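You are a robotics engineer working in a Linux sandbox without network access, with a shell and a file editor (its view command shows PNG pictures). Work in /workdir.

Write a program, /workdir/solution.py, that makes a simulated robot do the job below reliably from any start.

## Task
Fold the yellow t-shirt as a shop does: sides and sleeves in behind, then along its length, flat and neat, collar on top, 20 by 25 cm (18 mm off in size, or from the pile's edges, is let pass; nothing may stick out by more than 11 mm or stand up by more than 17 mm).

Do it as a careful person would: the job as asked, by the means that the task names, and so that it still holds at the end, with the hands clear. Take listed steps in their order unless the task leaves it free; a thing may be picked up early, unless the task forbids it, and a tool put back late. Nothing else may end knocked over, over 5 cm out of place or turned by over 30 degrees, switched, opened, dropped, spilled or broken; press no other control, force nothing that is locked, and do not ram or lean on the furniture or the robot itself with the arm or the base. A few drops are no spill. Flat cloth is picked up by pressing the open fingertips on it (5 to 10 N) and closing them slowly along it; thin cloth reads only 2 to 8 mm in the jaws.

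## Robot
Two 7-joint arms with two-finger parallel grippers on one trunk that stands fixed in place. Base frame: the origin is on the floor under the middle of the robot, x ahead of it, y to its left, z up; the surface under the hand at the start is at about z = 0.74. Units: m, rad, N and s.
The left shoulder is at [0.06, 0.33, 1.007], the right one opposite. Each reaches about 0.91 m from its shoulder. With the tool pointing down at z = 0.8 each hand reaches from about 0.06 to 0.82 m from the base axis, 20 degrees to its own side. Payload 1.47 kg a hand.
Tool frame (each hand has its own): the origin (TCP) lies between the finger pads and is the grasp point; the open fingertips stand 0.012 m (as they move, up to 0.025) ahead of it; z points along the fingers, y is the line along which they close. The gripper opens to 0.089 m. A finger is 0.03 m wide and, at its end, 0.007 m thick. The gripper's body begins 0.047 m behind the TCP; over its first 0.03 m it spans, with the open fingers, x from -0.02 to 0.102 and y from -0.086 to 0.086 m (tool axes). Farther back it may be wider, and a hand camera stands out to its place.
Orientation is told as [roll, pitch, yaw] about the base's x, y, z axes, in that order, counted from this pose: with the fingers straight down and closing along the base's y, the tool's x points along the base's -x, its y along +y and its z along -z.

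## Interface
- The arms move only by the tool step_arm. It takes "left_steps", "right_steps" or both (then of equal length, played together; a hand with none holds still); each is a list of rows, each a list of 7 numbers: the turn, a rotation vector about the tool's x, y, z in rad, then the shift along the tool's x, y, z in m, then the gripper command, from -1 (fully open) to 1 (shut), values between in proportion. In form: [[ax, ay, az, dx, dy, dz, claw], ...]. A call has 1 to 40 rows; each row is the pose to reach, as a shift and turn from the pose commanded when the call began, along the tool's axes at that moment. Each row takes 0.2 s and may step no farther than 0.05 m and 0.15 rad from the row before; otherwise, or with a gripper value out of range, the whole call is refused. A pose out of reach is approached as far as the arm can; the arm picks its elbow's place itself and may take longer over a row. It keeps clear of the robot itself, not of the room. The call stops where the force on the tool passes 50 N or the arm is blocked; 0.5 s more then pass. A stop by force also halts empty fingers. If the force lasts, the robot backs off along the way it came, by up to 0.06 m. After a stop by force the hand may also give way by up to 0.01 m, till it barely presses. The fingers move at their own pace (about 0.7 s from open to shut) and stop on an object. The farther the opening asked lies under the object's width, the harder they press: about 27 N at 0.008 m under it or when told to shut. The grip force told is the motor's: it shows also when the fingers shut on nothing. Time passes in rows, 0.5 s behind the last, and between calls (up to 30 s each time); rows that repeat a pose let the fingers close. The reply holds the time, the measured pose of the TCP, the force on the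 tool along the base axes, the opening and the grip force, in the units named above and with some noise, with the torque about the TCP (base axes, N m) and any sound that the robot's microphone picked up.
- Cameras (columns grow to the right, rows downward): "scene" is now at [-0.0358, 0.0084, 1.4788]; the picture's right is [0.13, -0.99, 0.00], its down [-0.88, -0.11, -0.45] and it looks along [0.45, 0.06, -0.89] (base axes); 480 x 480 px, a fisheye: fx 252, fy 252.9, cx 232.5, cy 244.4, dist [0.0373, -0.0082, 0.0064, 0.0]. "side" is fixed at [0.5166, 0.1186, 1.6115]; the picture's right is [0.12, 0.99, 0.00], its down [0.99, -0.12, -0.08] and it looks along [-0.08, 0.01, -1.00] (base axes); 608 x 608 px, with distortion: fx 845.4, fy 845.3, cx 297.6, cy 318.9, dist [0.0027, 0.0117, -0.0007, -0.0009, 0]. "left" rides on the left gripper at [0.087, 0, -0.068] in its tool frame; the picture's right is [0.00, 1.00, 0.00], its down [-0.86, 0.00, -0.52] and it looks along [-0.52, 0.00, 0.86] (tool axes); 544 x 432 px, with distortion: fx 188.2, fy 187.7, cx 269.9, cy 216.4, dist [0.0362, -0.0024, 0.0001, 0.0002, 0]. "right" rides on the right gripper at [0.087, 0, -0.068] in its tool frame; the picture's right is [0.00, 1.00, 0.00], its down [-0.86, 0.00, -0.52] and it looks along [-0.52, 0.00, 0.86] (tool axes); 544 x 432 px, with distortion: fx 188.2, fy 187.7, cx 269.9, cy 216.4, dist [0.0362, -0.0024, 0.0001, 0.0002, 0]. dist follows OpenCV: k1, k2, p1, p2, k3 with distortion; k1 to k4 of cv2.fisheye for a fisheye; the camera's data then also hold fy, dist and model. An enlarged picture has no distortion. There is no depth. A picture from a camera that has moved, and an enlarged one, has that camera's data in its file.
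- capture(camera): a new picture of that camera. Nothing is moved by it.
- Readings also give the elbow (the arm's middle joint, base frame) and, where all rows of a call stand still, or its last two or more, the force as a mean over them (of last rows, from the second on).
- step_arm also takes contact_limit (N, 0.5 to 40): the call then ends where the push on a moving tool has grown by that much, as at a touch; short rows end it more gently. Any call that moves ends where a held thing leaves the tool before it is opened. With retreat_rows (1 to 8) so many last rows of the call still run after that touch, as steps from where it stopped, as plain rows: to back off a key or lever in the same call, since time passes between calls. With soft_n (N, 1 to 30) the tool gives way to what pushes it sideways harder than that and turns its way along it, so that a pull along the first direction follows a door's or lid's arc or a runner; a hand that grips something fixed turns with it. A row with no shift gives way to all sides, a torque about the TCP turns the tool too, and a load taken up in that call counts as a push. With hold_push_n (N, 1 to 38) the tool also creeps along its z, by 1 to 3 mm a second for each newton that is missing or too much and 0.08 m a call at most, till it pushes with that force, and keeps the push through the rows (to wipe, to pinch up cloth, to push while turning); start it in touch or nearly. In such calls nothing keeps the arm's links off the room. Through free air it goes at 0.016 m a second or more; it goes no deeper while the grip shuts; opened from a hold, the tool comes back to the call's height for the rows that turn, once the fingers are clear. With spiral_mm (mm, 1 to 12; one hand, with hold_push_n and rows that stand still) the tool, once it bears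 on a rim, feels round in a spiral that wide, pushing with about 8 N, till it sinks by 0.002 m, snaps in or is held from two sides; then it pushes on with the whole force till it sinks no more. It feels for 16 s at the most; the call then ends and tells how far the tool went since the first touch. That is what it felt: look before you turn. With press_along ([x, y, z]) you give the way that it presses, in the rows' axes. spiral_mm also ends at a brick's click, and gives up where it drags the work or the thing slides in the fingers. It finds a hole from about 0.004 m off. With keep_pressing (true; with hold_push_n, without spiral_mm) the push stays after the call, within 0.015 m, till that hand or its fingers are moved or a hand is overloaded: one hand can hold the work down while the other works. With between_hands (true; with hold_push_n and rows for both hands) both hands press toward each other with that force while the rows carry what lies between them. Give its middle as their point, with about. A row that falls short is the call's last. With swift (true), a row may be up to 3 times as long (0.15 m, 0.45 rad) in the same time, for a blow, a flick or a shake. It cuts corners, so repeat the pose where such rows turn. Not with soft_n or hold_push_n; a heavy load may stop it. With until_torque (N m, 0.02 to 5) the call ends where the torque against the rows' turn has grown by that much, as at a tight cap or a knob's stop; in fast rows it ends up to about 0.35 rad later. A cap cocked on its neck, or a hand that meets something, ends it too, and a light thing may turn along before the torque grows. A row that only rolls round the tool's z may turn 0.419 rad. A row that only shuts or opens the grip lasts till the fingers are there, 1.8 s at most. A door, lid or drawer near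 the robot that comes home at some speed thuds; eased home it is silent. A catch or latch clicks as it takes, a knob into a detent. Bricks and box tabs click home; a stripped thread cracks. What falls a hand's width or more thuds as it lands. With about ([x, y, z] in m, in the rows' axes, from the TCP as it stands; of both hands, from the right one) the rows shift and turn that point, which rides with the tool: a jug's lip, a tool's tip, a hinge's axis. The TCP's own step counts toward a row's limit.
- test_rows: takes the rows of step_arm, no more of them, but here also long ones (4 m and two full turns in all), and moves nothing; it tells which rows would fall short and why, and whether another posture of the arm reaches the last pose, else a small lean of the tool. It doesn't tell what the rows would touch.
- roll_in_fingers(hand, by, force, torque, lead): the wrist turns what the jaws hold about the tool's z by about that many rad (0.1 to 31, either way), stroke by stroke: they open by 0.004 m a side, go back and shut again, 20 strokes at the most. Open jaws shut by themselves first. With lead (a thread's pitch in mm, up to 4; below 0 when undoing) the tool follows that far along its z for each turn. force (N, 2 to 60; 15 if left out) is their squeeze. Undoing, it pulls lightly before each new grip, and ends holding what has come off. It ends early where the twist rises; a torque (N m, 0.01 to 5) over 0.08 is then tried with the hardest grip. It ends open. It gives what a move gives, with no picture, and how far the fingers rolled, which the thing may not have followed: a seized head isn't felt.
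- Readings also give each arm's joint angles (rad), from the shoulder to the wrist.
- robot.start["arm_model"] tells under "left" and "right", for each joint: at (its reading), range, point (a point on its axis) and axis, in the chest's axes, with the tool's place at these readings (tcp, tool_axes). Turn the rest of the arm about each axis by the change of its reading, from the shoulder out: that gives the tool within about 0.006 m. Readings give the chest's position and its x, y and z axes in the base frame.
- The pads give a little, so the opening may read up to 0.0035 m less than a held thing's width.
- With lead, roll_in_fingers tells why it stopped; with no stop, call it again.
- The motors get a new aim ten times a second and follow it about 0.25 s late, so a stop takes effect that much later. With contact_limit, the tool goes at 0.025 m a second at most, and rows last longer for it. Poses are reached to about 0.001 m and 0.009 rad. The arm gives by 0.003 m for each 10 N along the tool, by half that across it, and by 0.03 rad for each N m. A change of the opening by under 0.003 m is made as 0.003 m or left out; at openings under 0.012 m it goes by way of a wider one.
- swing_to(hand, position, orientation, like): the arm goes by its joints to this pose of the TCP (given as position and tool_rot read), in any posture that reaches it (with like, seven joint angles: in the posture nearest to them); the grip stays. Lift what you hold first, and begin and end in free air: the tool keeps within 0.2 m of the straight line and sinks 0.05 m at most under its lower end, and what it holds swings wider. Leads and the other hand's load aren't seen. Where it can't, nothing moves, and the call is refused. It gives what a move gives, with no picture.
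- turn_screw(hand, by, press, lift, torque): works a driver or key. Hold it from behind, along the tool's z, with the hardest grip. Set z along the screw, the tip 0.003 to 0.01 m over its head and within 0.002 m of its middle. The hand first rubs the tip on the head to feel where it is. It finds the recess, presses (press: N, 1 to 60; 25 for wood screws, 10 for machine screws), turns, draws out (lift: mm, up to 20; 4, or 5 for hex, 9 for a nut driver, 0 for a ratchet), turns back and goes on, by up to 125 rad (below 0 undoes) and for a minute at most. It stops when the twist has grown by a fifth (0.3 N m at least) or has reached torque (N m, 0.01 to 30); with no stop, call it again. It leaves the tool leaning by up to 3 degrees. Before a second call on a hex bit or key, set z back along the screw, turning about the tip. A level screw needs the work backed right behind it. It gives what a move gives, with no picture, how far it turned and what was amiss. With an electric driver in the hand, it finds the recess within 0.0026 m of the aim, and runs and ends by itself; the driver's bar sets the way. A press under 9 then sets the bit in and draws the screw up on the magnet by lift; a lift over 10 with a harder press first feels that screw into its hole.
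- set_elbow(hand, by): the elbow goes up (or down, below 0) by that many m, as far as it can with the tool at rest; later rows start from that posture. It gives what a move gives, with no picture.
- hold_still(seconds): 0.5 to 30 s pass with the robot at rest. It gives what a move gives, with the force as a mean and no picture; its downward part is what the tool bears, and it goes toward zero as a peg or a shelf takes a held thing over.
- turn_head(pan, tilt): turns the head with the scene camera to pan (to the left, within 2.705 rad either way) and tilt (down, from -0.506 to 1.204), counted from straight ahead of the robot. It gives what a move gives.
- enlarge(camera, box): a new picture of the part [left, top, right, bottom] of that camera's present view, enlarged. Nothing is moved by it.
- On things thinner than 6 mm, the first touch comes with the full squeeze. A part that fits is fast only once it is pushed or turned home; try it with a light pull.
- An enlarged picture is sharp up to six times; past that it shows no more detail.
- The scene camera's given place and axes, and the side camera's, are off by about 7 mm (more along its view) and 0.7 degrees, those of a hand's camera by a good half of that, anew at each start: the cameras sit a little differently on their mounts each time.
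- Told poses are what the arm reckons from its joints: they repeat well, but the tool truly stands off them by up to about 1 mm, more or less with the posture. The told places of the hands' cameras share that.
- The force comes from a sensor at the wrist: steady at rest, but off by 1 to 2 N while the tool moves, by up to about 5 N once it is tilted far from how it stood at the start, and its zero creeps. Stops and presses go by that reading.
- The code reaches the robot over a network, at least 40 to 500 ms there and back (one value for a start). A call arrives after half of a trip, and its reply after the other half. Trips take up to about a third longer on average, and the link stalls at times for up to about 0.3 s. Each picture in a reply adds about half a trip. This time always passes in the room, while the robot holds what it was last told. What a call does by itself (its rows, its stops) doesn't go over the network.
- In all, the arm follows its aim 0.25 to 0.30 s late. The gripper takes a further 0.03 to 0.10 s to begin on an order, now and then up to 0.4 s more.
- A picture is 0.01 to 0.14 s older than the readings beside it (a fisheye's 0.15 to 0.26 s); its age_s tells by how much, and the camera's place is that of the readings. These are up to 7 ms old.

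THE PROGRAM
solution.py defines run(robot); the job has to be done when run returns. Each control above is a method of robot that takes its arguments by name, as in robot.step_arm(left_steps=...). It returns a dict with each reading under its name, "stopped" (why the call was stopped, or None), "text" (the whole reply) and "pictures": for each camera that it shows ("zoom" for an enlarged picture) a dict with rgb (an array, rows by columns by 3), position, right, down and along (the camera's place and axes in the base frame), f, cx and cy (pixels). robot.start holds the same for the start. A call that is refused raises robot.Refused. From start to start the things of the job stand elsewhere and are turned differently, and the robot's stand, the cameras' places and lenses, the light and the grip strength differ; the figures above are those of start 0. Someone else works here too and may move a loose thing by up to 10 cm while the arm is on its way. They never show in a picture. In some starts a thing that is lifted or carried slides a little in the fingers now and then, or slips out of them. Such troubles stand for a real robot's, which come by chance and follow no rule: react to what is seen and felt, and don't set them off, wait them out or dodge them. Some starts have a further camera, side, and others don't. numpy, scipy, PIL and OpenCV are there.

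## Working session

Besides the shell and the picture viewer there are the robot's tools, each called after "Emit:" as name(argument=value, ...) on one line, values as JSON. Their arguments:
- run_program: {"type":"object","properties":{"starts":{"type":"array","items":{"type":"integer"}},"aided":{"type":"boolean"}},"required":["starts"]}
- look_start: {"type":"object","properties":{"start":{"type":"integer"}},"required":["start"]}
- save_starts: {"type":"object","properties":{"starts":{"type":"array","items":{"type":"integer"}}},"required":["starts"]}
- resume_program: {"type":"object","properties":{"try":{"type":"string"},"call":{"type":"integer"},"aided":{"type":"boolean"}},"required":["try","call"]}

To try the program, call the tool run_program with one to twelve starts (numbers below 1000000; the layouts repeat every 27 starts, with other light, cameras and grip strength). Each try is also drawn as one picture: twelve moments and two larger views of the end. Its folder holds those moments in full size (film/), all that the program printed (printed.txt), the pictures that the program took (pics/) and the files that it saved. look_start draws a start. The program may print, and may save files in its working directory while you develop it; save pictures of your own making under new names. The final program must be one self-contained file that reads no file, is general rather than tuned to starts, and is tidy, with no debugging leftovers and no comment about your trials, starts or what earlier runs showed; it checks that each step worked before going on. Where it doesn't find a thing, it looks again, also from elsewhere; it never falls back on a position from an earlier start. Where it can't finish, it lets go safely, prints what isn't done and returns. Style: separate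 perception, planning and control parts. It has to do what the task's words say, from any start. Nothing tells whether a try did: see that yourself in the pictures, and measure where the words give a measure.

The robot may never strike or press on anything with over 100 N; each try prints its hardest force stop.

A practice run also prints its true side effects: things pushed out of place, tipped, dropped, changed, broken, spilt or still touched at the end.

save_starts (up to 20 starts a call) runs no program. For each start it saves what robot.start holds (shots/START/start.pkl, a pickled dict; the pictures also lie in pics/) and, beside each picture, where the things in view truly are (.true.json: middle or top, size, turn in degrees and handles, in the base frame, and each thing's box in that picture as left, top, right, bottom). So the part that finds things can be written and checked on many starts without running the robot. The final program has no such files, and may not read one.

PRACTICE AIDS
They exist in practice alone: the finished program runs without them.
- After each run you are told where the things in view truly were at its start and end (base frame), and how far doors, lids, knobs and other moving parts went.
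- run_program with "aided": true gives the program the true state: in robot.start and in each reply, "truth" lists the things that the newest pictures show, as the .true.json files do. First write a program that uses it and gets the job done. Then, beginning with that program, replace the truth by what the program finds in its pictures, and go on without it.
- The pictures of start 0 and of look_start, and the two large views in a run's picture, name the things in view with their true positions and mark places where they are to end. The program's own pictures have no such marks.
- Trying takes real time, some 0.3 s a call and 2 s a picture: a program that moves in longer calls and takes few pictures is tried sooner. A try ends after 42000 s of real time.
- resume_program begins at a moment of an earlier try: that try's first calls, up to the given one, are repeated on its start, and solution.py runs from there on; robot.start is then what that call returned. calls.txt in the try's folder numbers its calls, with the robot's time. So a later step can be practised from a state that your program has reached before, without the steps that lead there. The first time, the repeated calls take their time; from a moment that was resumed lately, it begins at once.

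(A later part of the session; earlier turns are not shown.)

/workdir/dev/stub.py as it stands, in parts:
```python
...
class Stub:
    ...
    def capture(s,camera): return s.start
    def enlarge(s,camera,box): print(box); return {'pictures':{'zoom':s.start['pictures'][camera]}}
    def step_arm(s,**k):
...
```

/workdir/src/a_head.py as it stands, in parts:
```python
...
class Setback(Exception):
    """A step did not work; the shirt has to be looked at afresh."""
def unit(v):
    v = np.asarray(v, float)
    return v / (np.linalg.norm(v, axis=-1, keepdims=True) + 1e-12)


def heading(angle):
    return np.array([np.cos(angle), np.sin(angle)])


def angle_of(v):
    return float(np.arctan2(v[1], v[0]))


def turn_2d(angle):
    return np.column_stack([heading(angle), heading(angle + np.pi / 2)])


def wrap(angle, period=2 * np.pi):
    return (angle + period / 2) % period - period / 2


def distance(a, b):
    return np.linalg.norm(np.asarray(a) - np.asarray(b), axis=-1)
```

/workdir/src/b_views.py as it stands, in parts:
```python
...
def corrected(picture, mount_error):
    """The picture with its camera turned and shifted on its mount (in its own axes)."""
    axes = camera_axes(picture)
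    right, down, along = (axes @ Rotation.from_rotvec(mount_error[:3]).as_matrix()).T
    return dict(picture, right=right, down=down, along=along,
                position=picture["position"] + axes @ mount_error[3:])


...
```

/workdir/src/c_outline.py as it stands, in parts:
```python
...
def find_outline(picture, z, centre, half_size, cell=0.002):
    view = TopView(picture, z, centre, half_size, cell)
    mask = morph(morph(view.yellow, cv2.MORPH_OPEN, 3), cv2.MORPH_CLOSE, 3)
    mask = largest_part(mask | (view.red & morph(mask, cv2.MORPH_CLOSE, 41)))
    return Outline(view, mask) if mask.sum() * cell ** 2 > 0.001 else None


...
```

View /workdir/dev/t.png

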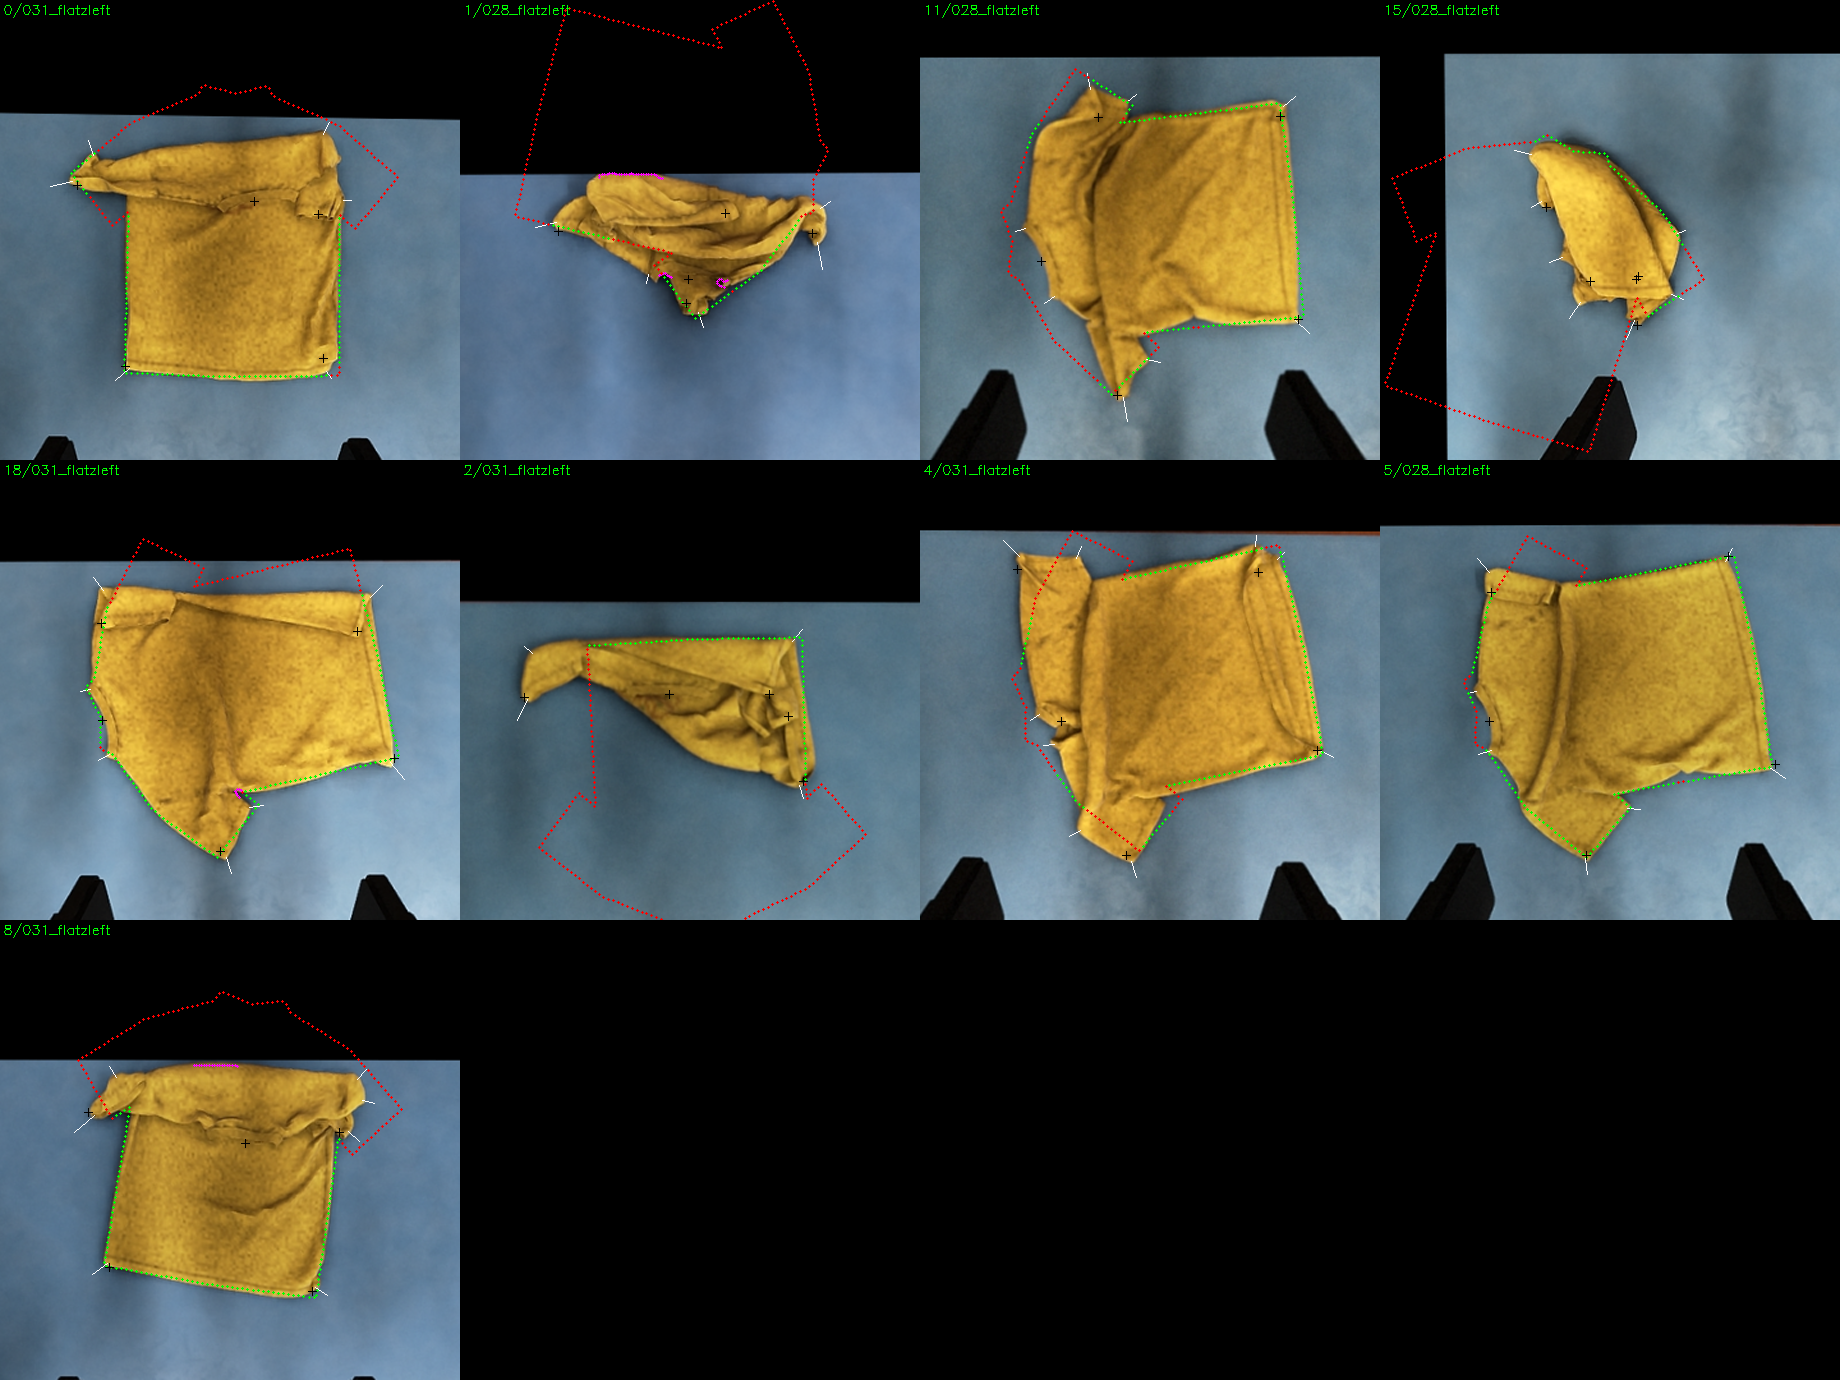

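```bash
cd /workdir; cat >> src/c_outline.py <<'EOF'


@dataclass
class Box:
    """A rectangle about a folded shirt; `along` points from the collar's end to the other."""
    centre: np.ndarray
    along: np.ndarray
    width: float
    length: float
    stick_out: float

    @property
    def across(self):
        """Square to `along`, away from the robot."""
        across = self.along[::-1] * [1, -1]
        return across if across[0] > 0 else -across


def fit_box(outline, rough_along):
    """The rectangle that the long sides of a folded shirt run along."""
    angle = angle_of(rough_along)
    for _ in range(3):
        local = (outline.points - outline.centre) @ turn_2d(angle)
        facing = outline.normals @ heading(angle + np.pi / 2)
        sides = [local[side * facing > 0.85] for side in (-1, 1)]
        if min(map(len, sides)) < 10:
            return None
        angle += np.mean([np.polyfit(*side.T, 1)[0] for side in sides])
    low, high = (np.median(side[:, 1]) for side in sides)
    first, last = np.percentile(local[:, 0], [1, 99])
    centre = outline.centre + turn_2d(angle) @ [(first + last) / 2, (low + high) / 2]
    stick_out = max(local[:, 1].max() - high, low - local[:, 1].min())
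    return Box(centre, heading(angle), high - low, last - first, stick_out)
EOF
cat > src/d_poses.py <<'EOF'


# ======================================================================================
# Planning
# ======================================================================================
# A pose is [x, y, z, yaw, lean x, lean y, opening]. x, y, z lie midway between the
# fingertips. At yaw 0 the fingers close along y and the camera is on the far side. The
# lean is the level direction in which the fingers point, times their angle from plumb.

YAW, LEAN, OPENING = 3, slice(4, 6), 6
FULL_OPENING, PINCH_OPENING = 0.089, 0.045
FINGERS_DOWN = np.diag([1.0, -1.0, -1.0])
CAMERA_IN_TOOL = np.array([0.087, 0.0, -0.068])
WRIST_REACH, MOST_LEAN = 0.625, 0.95


def tool_axes(pose):
    lean = Rotation.from_rotvec([pose[5], -pose[4], 0.0])
    return (lean * Rotation.from_rotvec([0.0, 0.0, pose[YAW]])).as_matrix() @ FINGERS_DOWN


def tips_ahead(opening):
    """How far the fingertips stand ahead of the TCP; they swing on links."""
    return np.sqrt(0.055 ** 2 - (opening / 2 - 0.0089) ** 2) - 0.030


def tcp_of(pose):
    return pose[:3] - tool_axes(pose)[:, 2] * tips_ahead(pose[OPENING])


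def shoulder_of(hand):
    return np.array([0.06, 0.33 * SIDE[hand], 1.007])


def bearing(hand, point):
    return angle_of(np.asarray(point[:2]) - shoulder_of(hand)[:2])


def in_reach(hand, pose):
    fingers = tool_axes(pose)[:, 2]
    wrist = tcp_of(pose) - 0.247 * fingers - shoulder_of(hand)
    axial = wrist @ fingers
    return np.hypot(axial, np.linalg.norm(wrist - axial * fingers) - 0.076) < WRIST_REACH


def make_pose(xy, z, yaw=0.0, lean=(0.0, 0.0), opening=0.0):
    return np.array([*xy[:2], z, yaw, *lean, opening], float)


def shifted(pose, xy=(0.0, 0.0), up=0.0, opening=None):
    moved = pose + [*xy, up, 0, 0, 0, 0]
    if opening is not None:
        moved[OPENING] = opening
    return moved


def leaned(hand, pose, direction=None):
    """The pose, leaned just enough (away from the shoulder by default) to be in reach, or None."""
    direction = heading(bearing(hand, pose)) if direction is None else direction
    pose = pose.copy()
    while not in_reach(hand, pose):
        pose[LEAN] += 0.02 * direction
        if np.linalg.norm(pose[LEAN]) > MOST_LEAN:
            return None
    return pose


def reachable(hand, pose):
    """The pose, leaned and if need be drawn toward the robot until it is in reach."""
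    for _ in range(50):
        found = leaned(hand, pose)
        if found is not None:
            return found
        pose = shifted(pose, -0.01 * heading(bearing(hand, pose)))
    raise Setback("a pose is out of reach")


def park_pose(hand):
    return make_pose((0.42, 0.50 * SIDE[hand]), 1.03, opening=FULL_OPENING)


def view_pose(hand, centre, camera_z):
    """Puts the hand's camera over a place, with the fingers out of the way."""
    pose = make_pose(centre, camera_z, lean=(0.22, 0.0), opening=FULL_OPENING)
    pose[:3] -= tool_axes(pose) @ (CAMERA_IN_TOOL - [0, 0, tips_ahead(FULL_OPENING)])
    pose[0] = max(pose[0], 0.40)
    while not in_reach(hand, pose):
        pose = shifted(pose, -0.01 * heading(bearing(hand, pose)))
    return pose


@dataclass
class Grip:
    """A place on the shirt's border to pinch: one finger outside it, one `bite` inside."""
    point: np.ndarray
    outward: np.ndarray
    at_corner: bool = False
    bite: float = 0.026

    @property
    def held(self):
        """The spot of cloth that ends up at the fingertips."""
        return self.point - self.bite * self.outward


def pinch_pose(hand, grip, table_z):
    """Open fingers set down astride the border, or None if that is out of reach.

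    Far from the shoulder the tool has to lean, which it can only do about the line of
    closing; that line is then turned as little as will do."""
    ahead = bearing(hand, grip.point)
    off = wrap(angle_of(grip.outward) + np.pi / 2 - ahead, np.pi)
    for share in np.linspace(1, 0, 11):
        yaw = ahead + share * off
        outward = heading(yaw + np.pi / 2)
        outward *= np.sign(heading(ahead + off + np.pi / 2) @ grip.outward)
        inner = grip.held if share == 1 else grip.point - 0.012 * grip.outward - 0.016 * outward
        pose = make_pose(inner + outward * PINCH_OPENING / 2, table_z, yaw, -0.04 * outward,
                         PINCH_OPENING)
        pose = leaned(hand, pose, heading(yaw))
        lean = np.inf if pose is None else abs(pose[LEAN] @ heading(yaw))
        if lean < 0.45 + 0.35 * (1 - abs(share * off) / (np.pi / 2)):
            return shifted(pose, up=0.010 * np.sin(lean))
    return None


def closing_line(pose, grip):
    """The level direction from the inner finger to the outer one."""
    line = heading(pose[YAW] + np.pi / 2)
    return line if line @ (pose[:2] - grip.held) > 0 else -line


def hover_pose(hand, pinch):
    return reachable(hand, shifted(pinch, up=0.085))


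def pair_poses(middle, angle, span, z, yaws, lean=0.0):
    """Both hands level, `span` apart; `angle` is that of the line from the right to the left."""
    return {hand: reachable(hand, make_pose(middle + SIDE[hand] * span / 2 * heading(angle), z,
                                            yaws[hand], (lean, 0.0)))
            for hand in HANDS}


def routes_of(waypoints):
    return {hand: [poses[hand] for poses in waypoints] for hand in waypoints[0]}


def plan_hoist(poses, x, y, z):
    """From any two holds to both hands side by side in the air, as far apart as before."""
    line = poses["left"][:2] - poses["right"][:2]
    middle, low = (poses["left"][:2] + poses["right"][:2]) / 2, poses["left"][2]
    waypoints = []
    for rise, share in ((0.2, 0.0), (0.55, 0.33), (0.85, 0.66), (1.0, 1.0)):
        yaws = {hand: (1 - share) * poses[hand][YAW] for hand in HANDS}
        waypoints.append(pair_poses(middle + share * ([x, y] - middle),
                                    angle_of(line) + share * (np.pi / 2 - angle_of(line)),
                                    np.linalg.norm(line), low + rise * (z - low), yaws))
    return routes_of(waypoints)


def plan_lay(poses, end_x, table_z, drop, end_lean=0.0):
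    """Toward the robot and down, so that cloth hanging by `drop` is drawn out on the table."""
    middle = (poses["left"][:2] + poses["right"][:2]) / 2
    span, run = distance(poses["left"][:2], poses["right"][:2]), middle[0] - end_x
    profile = ((0.0, drop + 0.02), (0.22, 0.86 * drop), (0.55, 0.44 * drop), (0.85, 0.06), (1.0, 0.018))
    return routes_of([pair_poses(middle - [share * run, 0], np.pi / 2, span, table_z + height,
                                 dict.fromkeys(HANDS, 0.0), share * end_lean)
                      for share, height in profile])


def plan_arc(hand, pose, landing, height, yaw):
    """Carries a held edge over a fold line to `landing` (x, y, z), turning the hand to `yaw`."""
    route = []
    for angle in np.linspace(0, np.pi, 9)[1:]:
        share = (1 - np.cos(angle)) / 2
        place = pose[:3] + share * (landing - pose[:3]) + [0, 0, height * np.sin(angle)]
        route.append(reachable(hand, make_pose(place, place[2], pose[YAW] + share * (yaw - pose[YAW]),
                                               (1 - share) * pose[LEAN])))
    return route


def mirrored(point, line_point, normal):
    return point - 2 * ((point - line_point) @ normal) * normal
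EOF
cat > src/f_control.py <<'EOF'


# ======================================================================================
# Control
# ======================================================================================

class Arms:
    """Plays routes of poses through step_arm and keeps track of what was commanded."""
    READY_JOINTS = (-0.2, -0.3, 0.0, 2.0, 0.0, 1.4, 0.0)
    REPORTED_AXES = np.diag([-1.0, 1.0, -1.0])
    STIFFNESS = 1500.0

    def __init__(self, robot):
        self.robot = robot
        self.reading = robot.start
        self.pose = {hand: self.measured_pose(hand, 0.0, FULL_OPENING) for hand in HANDS}

    def force(self, hand):
        return np.array(self.reading[hand + "_force"], float)

    def holds_cloth(self, hand):
        return self.pose[hand][OPENING] == 0 and self.reading[hand + "_grip_width"] > 0.0007

    def measured_pose(self, hand, near_yaw, opening):
        axes = Rotation.from_euler("xyz", self.reading[hand + "_tool_rot"]).as_matrix() @ self.REPORTED_AXES
        fingers = axes[:, 2]
        lean = unit(fingers[:2]) * np.arccos(np.clip(-fingers[2], -1, 1))
        upright = Rotation.from_rotvec([-lean[1], lean[0], 0.0]).apply(axes[:, 0])
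        tips = self.reading[hand + "_position"] + fingers * tips_ahead(opening)
        return make_pose(tips, tips[2], near_yaw + wrap(angle_of(upright) - near_yaw), lean, opening)

    def swing_home(self, hand):
        """To the parking pose, in a posture that leaves every joint room to move."""
        pose = park_pose(hand)
        turn = Rotation.from_matrix(tool_axes(pose) @ self.REPORTED_AXES).as_euler("xyz")
        self.reading = self.robot.swing_to(hand=hand, position=tcp_of(pose).tolist(),
                                           orientation=turn.tolist(), like=list(self.READY_JOINTS))
        self.pose[hand] = self.measured_pose(hand, 0.0, self.pose[hand][OPENING])

    def rows(self, hand, poses):
        origin, axes = tcp_of(self.pose[hand]), tool_axes(self.pose[hand])
        return [[*Rotation.from_matrix(axes.T @ tool_axes(pose)).as_rotvec().tolist(),
                 *((tcp_of(pose) - origin) @ axes).tolist(),
                 float(np.clip(1 - 2 * pose[OPENING] / FULL_OPENING, -1, 1))] for pose in poses]

    def subdivide(self, routes, step, finger_step):
        """Row by row poses that take the hands through their waypoints together."""
        poses = {hand: [self.pose[hand]] for hand in routes}
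        for leg in range(max(map(len, routes.values()))):
            ends = {hand: (poses[hand][-1], route[min(leg, len(route) - 1)])
                    for hand, route in routes.items()}
            need = max(max(distance(a[:3], b[:3]) / step, distance(tcp_of(a), tcp_of(b)) / 0.046,
                           distance(a[3:6], b[3:6]) / 0.135, abs(a[OPENING] - b[OPENING]) / finger_step)
                       for a, b in ends.values())
            for hand, (a, b) in ends.items():
                poses[hand] += list(np.linspace(a, b, max(1, int(np.ceil(need - 1e-6))) + 1)[1:])
        return {hand: rows[1:] for hand, rows in poses.items()}

    def move(self, routes, step=0.046, finger_step=1.0, contact_limit=None):
        """Returns whether the move ended at a touch; any other stop is a Setback."""
        poses = self.subdivide(routes, step, finger_step)
        options = {} if contact_limit is None else {"contact_limit": contact_limit}
        for first in range(0, len(next(iter(poses.values()))), 40):
            batch = {hand: rows[first:first + 40] for hand, rows in poses.items()}
            self.reading = self.robot.step_arm(
                **{hand + "_steps": self.rows(hand, rows) for hand, rows in batch.items()}, **options)
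            stopped = self.reading["stopped"]
            for hand, rows in batch.items():
                aim = rows[-1]
                actual = self.measured_pose(hand, aim[YAW], aim[OPENING])
                if distance(actual[:3], aim[:3]) > 0.02 or distance(actual[3:6], aim[3:6]) > 0.1:
                    stopped = stopped or "an arm fell short of its pose"
                self.pose[hand] = aim
            if stopped:
                for hand in batch:
                    self.pose[hand] = self.measured_pose(hand, *self.pose[hand][[YAW, OPENING]])
                if contact_limit is None:
                    raise Setback(str(stopped))
                return True
        return False

    def feel_table(self, hand, xy):
        """The height at which the fingertips meet the table, or None."""
        over = make_pose(xy, NOMINAL_TABLE_Z + 0.03, opening=PINCH_OPENING)
        self.move({hand: [shifted(over, up=0.06), over]})
        free = self.force(hand)[2]
        touched = self.move({hand: [shifted(over, up=-0.06)]}, step=0.003, contact_limit=4.0)
        height = self.pose[hand][2] + max(self.force(hand)[2] - free, 0.0) / 10000
        self.move({hand: [shifted(over, up=0.06), park_pose(hand)]})
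        return height if touched else None

    def pinch(self, pinches, lines):
        """Presses the open fingertips down and shuts them toward the inner finger."""
        free = {hand: self.force(hand)[2] for hand in pinches}
        self.move({hand: [shifted(pose, up=0.012), shifted(pose, up=0.004), shifted(pose, up=-0.002)]
                   for hand, pose in pinches.items()})
        routes = {}
        for hand in pinches:
            push = self.force(hand)[2] - free[hand]
            ease = np.clip((push - np.clip(push, 5.0, 10.0)) / self.STIFFNESS, -0.003, 0.01)
            pressed = shifted(self.pose[hand], up=ease)
            shut = shifted(pressed, -lines[hand] * PINCH_OPENING / 2, 0.001, opening=0.0)
            routes[hand] = [pressed, shut, shut]
        self.move(routes, finger_step=0.012)
        self.check_holds(pinches)

    def check_holds(self, hands):
        for hand in hands:
            if not self.holds_cloth(hand):
                raise Setback(f"the {hand} hand holds no cloth")

    def release(self, wipes, opening=0.04):
        """Opens the hands, slides each by its wipe to smooth the held bit down, and lifts."""
        routes = {}
        for hand, wipe in wipes.items():
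            opened = shifted(self.pose[hand], 0.6 * wipe, 0.002, opening)
            wiped = shifted(opened, 0.4 * wipe, 0.003)
            routes[hand] = [opened, wiped, reachable(hand, shifted(wiped, up=0.10))]
        self.move(routes, finger_step=0.014)

    def park(self, hands=HANDS):
        routes = {hand: [park_pose(hand)] for hand in hands
                  if distance(self.pose[hand], park_pose(hand)) > 0.02}
        if routes:
            self.move(routes)


class Eyes:
    """Takes pictures and turns them into outlines."""

    def __init__(self, robot):
        self.robot = robot
        self.mounts = {}

    def picture(self, camera):
        picture = self.robot.capture(camera=camera)["pictures"][camera]
        return corrected(picture, self.mounts.get(camera, np.zeros(6)))

    def enlarged(self, camera, box):
        picture = self.robot.enlarge(camera=camera, box=list(box))["pictures"]["zoom"]
        return corrected(picture, self.mounts.get(camera, np.zeros(6)))

    def from_head(self, table):
        centre = ((table.near + table.far) / 2, 0.0)
        return find_outline(self.picture("scene"), table.z + 0.01, centre, (0.5, 0.9), cell=0.003)

    def from_above(self, hand, centre, z):
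        return find_outline(self.enlarged(hand, (95, 15, 445, 293)), z, centre, 0.42)

    def close_up(self, hand, centre, z):
        return find_outline(self.picture(hand), z, centre, 0.11, cell=0.001)
EOF
python - <<'EOF'
import pickle,glob,numpy as np
for k in range(27):
    s=pickle.load(open(f'/workdir/shots/{k}/start.pkl','rb')); p=s['pictures']; print(k,p['left']['rgb'].shape,round(p['left']['f']),round(p['left']['cx']),round(p['left']['cy']),round(p['right']['f']),p['scene']['rgb'].shape,p['scene'].get('model'),np.round(s['left_position'],2),np.round(s['right_position'],2),np.round(s['left_tool_rot'],1),np.round(s['right_tool_rot'],1), np.round(s['chest position'],3)) if k%3==0 or k in(7,10) else 0
print(s.keys())
EOF
grep -h -A1 -m3 "pressed" runs/004_start{1,5,7,9,11}/printed.txt | grep pressed | cut -c1-220 | head -12
```

```text
0 (432, 544, 3) 188 270 216 188 (480, 480, 3) fisheye [0.47 0.36 1.  ] [ 0.46 -0.08  1.01] [0. 0. 0.] [0. 0. 0.] [0.    0.    1.007]
3 (432, 544, 3) 188 270 216 188 (480, 480, 3) fisheye [0.37 0.28 1.1 ] [ 0.38 -0.08  1.1 ] [ 0.  0. -0.] [-0.  0.  0.] [-0.     0.     1.007]
6 (432, 544, 3) 188 270 216 188 (480, 480, 3) fisheye [0.4  0.23 1.09] [ 0.38 -0.08  1.08] [ 0. -0.  0.] [ 0. -0.  0.] [ 0.    -0.     1.007]
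7 (432, 544, 3) 188 270 216 188 (480, 480, 3) fisheye [0.42 0.49 1.03] [0.46 0.01 1.07] [0. 0. 0.] [ 0. -0.  0.] [ 0.    -0.     1.007]
9 (432, 544, 3) 188 270 216 188 (480, 480, 3) fisheye [0.39 0.07 1.09] [ 0.46 -0.35  1.07] [0. 0. 0.] [0. 0. 0.] [0.    0.    1.007]
10 (432, 544, 3) 188 270 216 188 (480, 480, 3) fisheye [0.46 0.02 1.1 ] [ 0.46 -0.44  1.04] [ 0. -0.  0.] [-0.  0.  0.] [0.    0.    1.007]
12 (432, 544, 3) 188 270 216 188 (480, 480, 3) fisheye [0.35 0.3  1.11] [ 0.39 -0.06  1.05] [0. 0. 0.] [0. 0. 0.] [ 0.    -0.     1.007]
15 (432, 544, 3) 188 270 216 188 (480, 480, 3) fisheye [0.37 0.14 1.09] [ 0.44 -0.16  1.06] [0. 0. 0.] [ 0. -0. -0.] [0.    0.    1.007]
18 (432, 544, 3) 188 270 216 188 (480, 480, 3) fisheye [0.38 0.08 1.08] [ 0.38 -0.27  1.11] [ 0. -0. -0.] [-0.  0.  0.] [0.    0.    1.007]
21 (432, 544, 3) 188 270 216 188 (480, 480, 3) fisheye [0.36 0.16 1.08] [ 0.38 -0.11  1.07] [ 0. -0.  0.] [ 0. -0. -0.] [-0.    -0.     1.007]
24 (432, 544, 3) 188 270 216 188 (480, 480, 3) fisheye [0.43 0.4  1.11] [0.46 0.01 1.03] [-0. -0. -0.] [0. 0. 0.] [-0.     0.     1.007]
dict_keys(['stopped', 'text', 't', 'left_position', 'left_tool_rot', 'left_force', 'left_ft_torque', 'left_grip_width', 'left_grip_force', 'left_joint angles', 'left_elbow', 'right_position', 'right_tool_rot', 'right_force', 'right_ft_torque', 'right_grip_width', 'right_grip_force', 'right_joint angles', 'right_elbow', 'chest position', 'chest axes', 'head pan, tilt', 'pictures', 'arm_model'])
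[4] pressed t 10.9 wall 56 | l: p[0.535, 0.2379, 0.7656] F[-1.1, 0.2, 5.7] w0.0508 | r: p[0.4199, -0.5203, 1.0503] F[-0.2, 0.1, -0.1] w0.0887
[10] pressed t 27.7 wall 802 | l: p[0.4996, 0.5495, 0.8603] F[-0.1, -0.1, -0.2] w0.0041 | r: p[0.5329, 0.3599, 0.7703] F[-1.3, -1.0, 6.1] w0.0505
[18] pressed t 48.9 wall 1665 | l: p[0.6882, 0.1454, 0.8398] F[-0.4, 0.1, -0.4] w0.0041 | r: p[0.5555, -0.0311, 0.7663] F[-0.9, -0.8, 5.0] w0.0505
[4] pressed t 10.7 wall 93 | l: p[0.5384, 0.0061, 0.769] F[-0.7, -1.2, 7.9] w0.0512 | r: p[0.42, -0.5201, 1.0502] F[-0.1, 0.1, 0.1] w0.0888
[10] pressed t 30.6 wall 752 | l: p[0.4994, 0.5502, 0.8606] F[-0.3, -0.4, -0.4] w0.0029 | r: p[0.4769, 0.1077, 0.7689] F[-1.7, 1.6, 9.4] w0.0508
[18] pressed t 47.2 wall 1310 | l: p[0.7274, 0.248, 0.8399] F[-0.3, 0.4, 0.3] w0.0029 | r: p[0.59, -0.0514, 0.7646] F[0.3, -0.2, 5.0] w0.0504
[4] pressed t 6.3 wall 26 | l: p[0.419, 0.5026, 1.0403] F[0.0, 0.1, -0.1] w0.0828 | r: p[0.44, -0.2674, 1.0595] F[0.1, 0.3, -0.2] w0.0888
[4] pressed t 6.3 wall 25 | l: p[0.4021, 0.2855, 1.0712] F[0.2, 0.0, -0.1] w0.0887 | r: p[0.4415, -0.424, 1.0603] F[0.2, -0.4, 0.3] w0.0847
[4] pressed t 9.9 wall 66 | l: p[0.5363, 0.2121, 0.7692] F[-2.5, -2.1, 12.1] w0.0508 | r: p[0.4195, -0.52, 1.05] F[0.0, 0.3, 0.1] w0.0889
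[10] pressed t 25.1 wall 600 | l: p[0.4993, 0.5501, 0.8598] F[-0.1, 0.1, -0.4] w0.0022 | r: p[0.4269, 0.1026, 0.7662] F[-0.1, 0.7, 5.2] w0.0504
[18] pressed t 47.1 wall 1245 | l: p[0.6266, 0.2561, 0.8407] F[-0.1, 0.4, -0.3] w0.0022 | r: p[0.4433, -0.0379, 0.765] F[-0.4, -0.5, 4.4] w0.05
```

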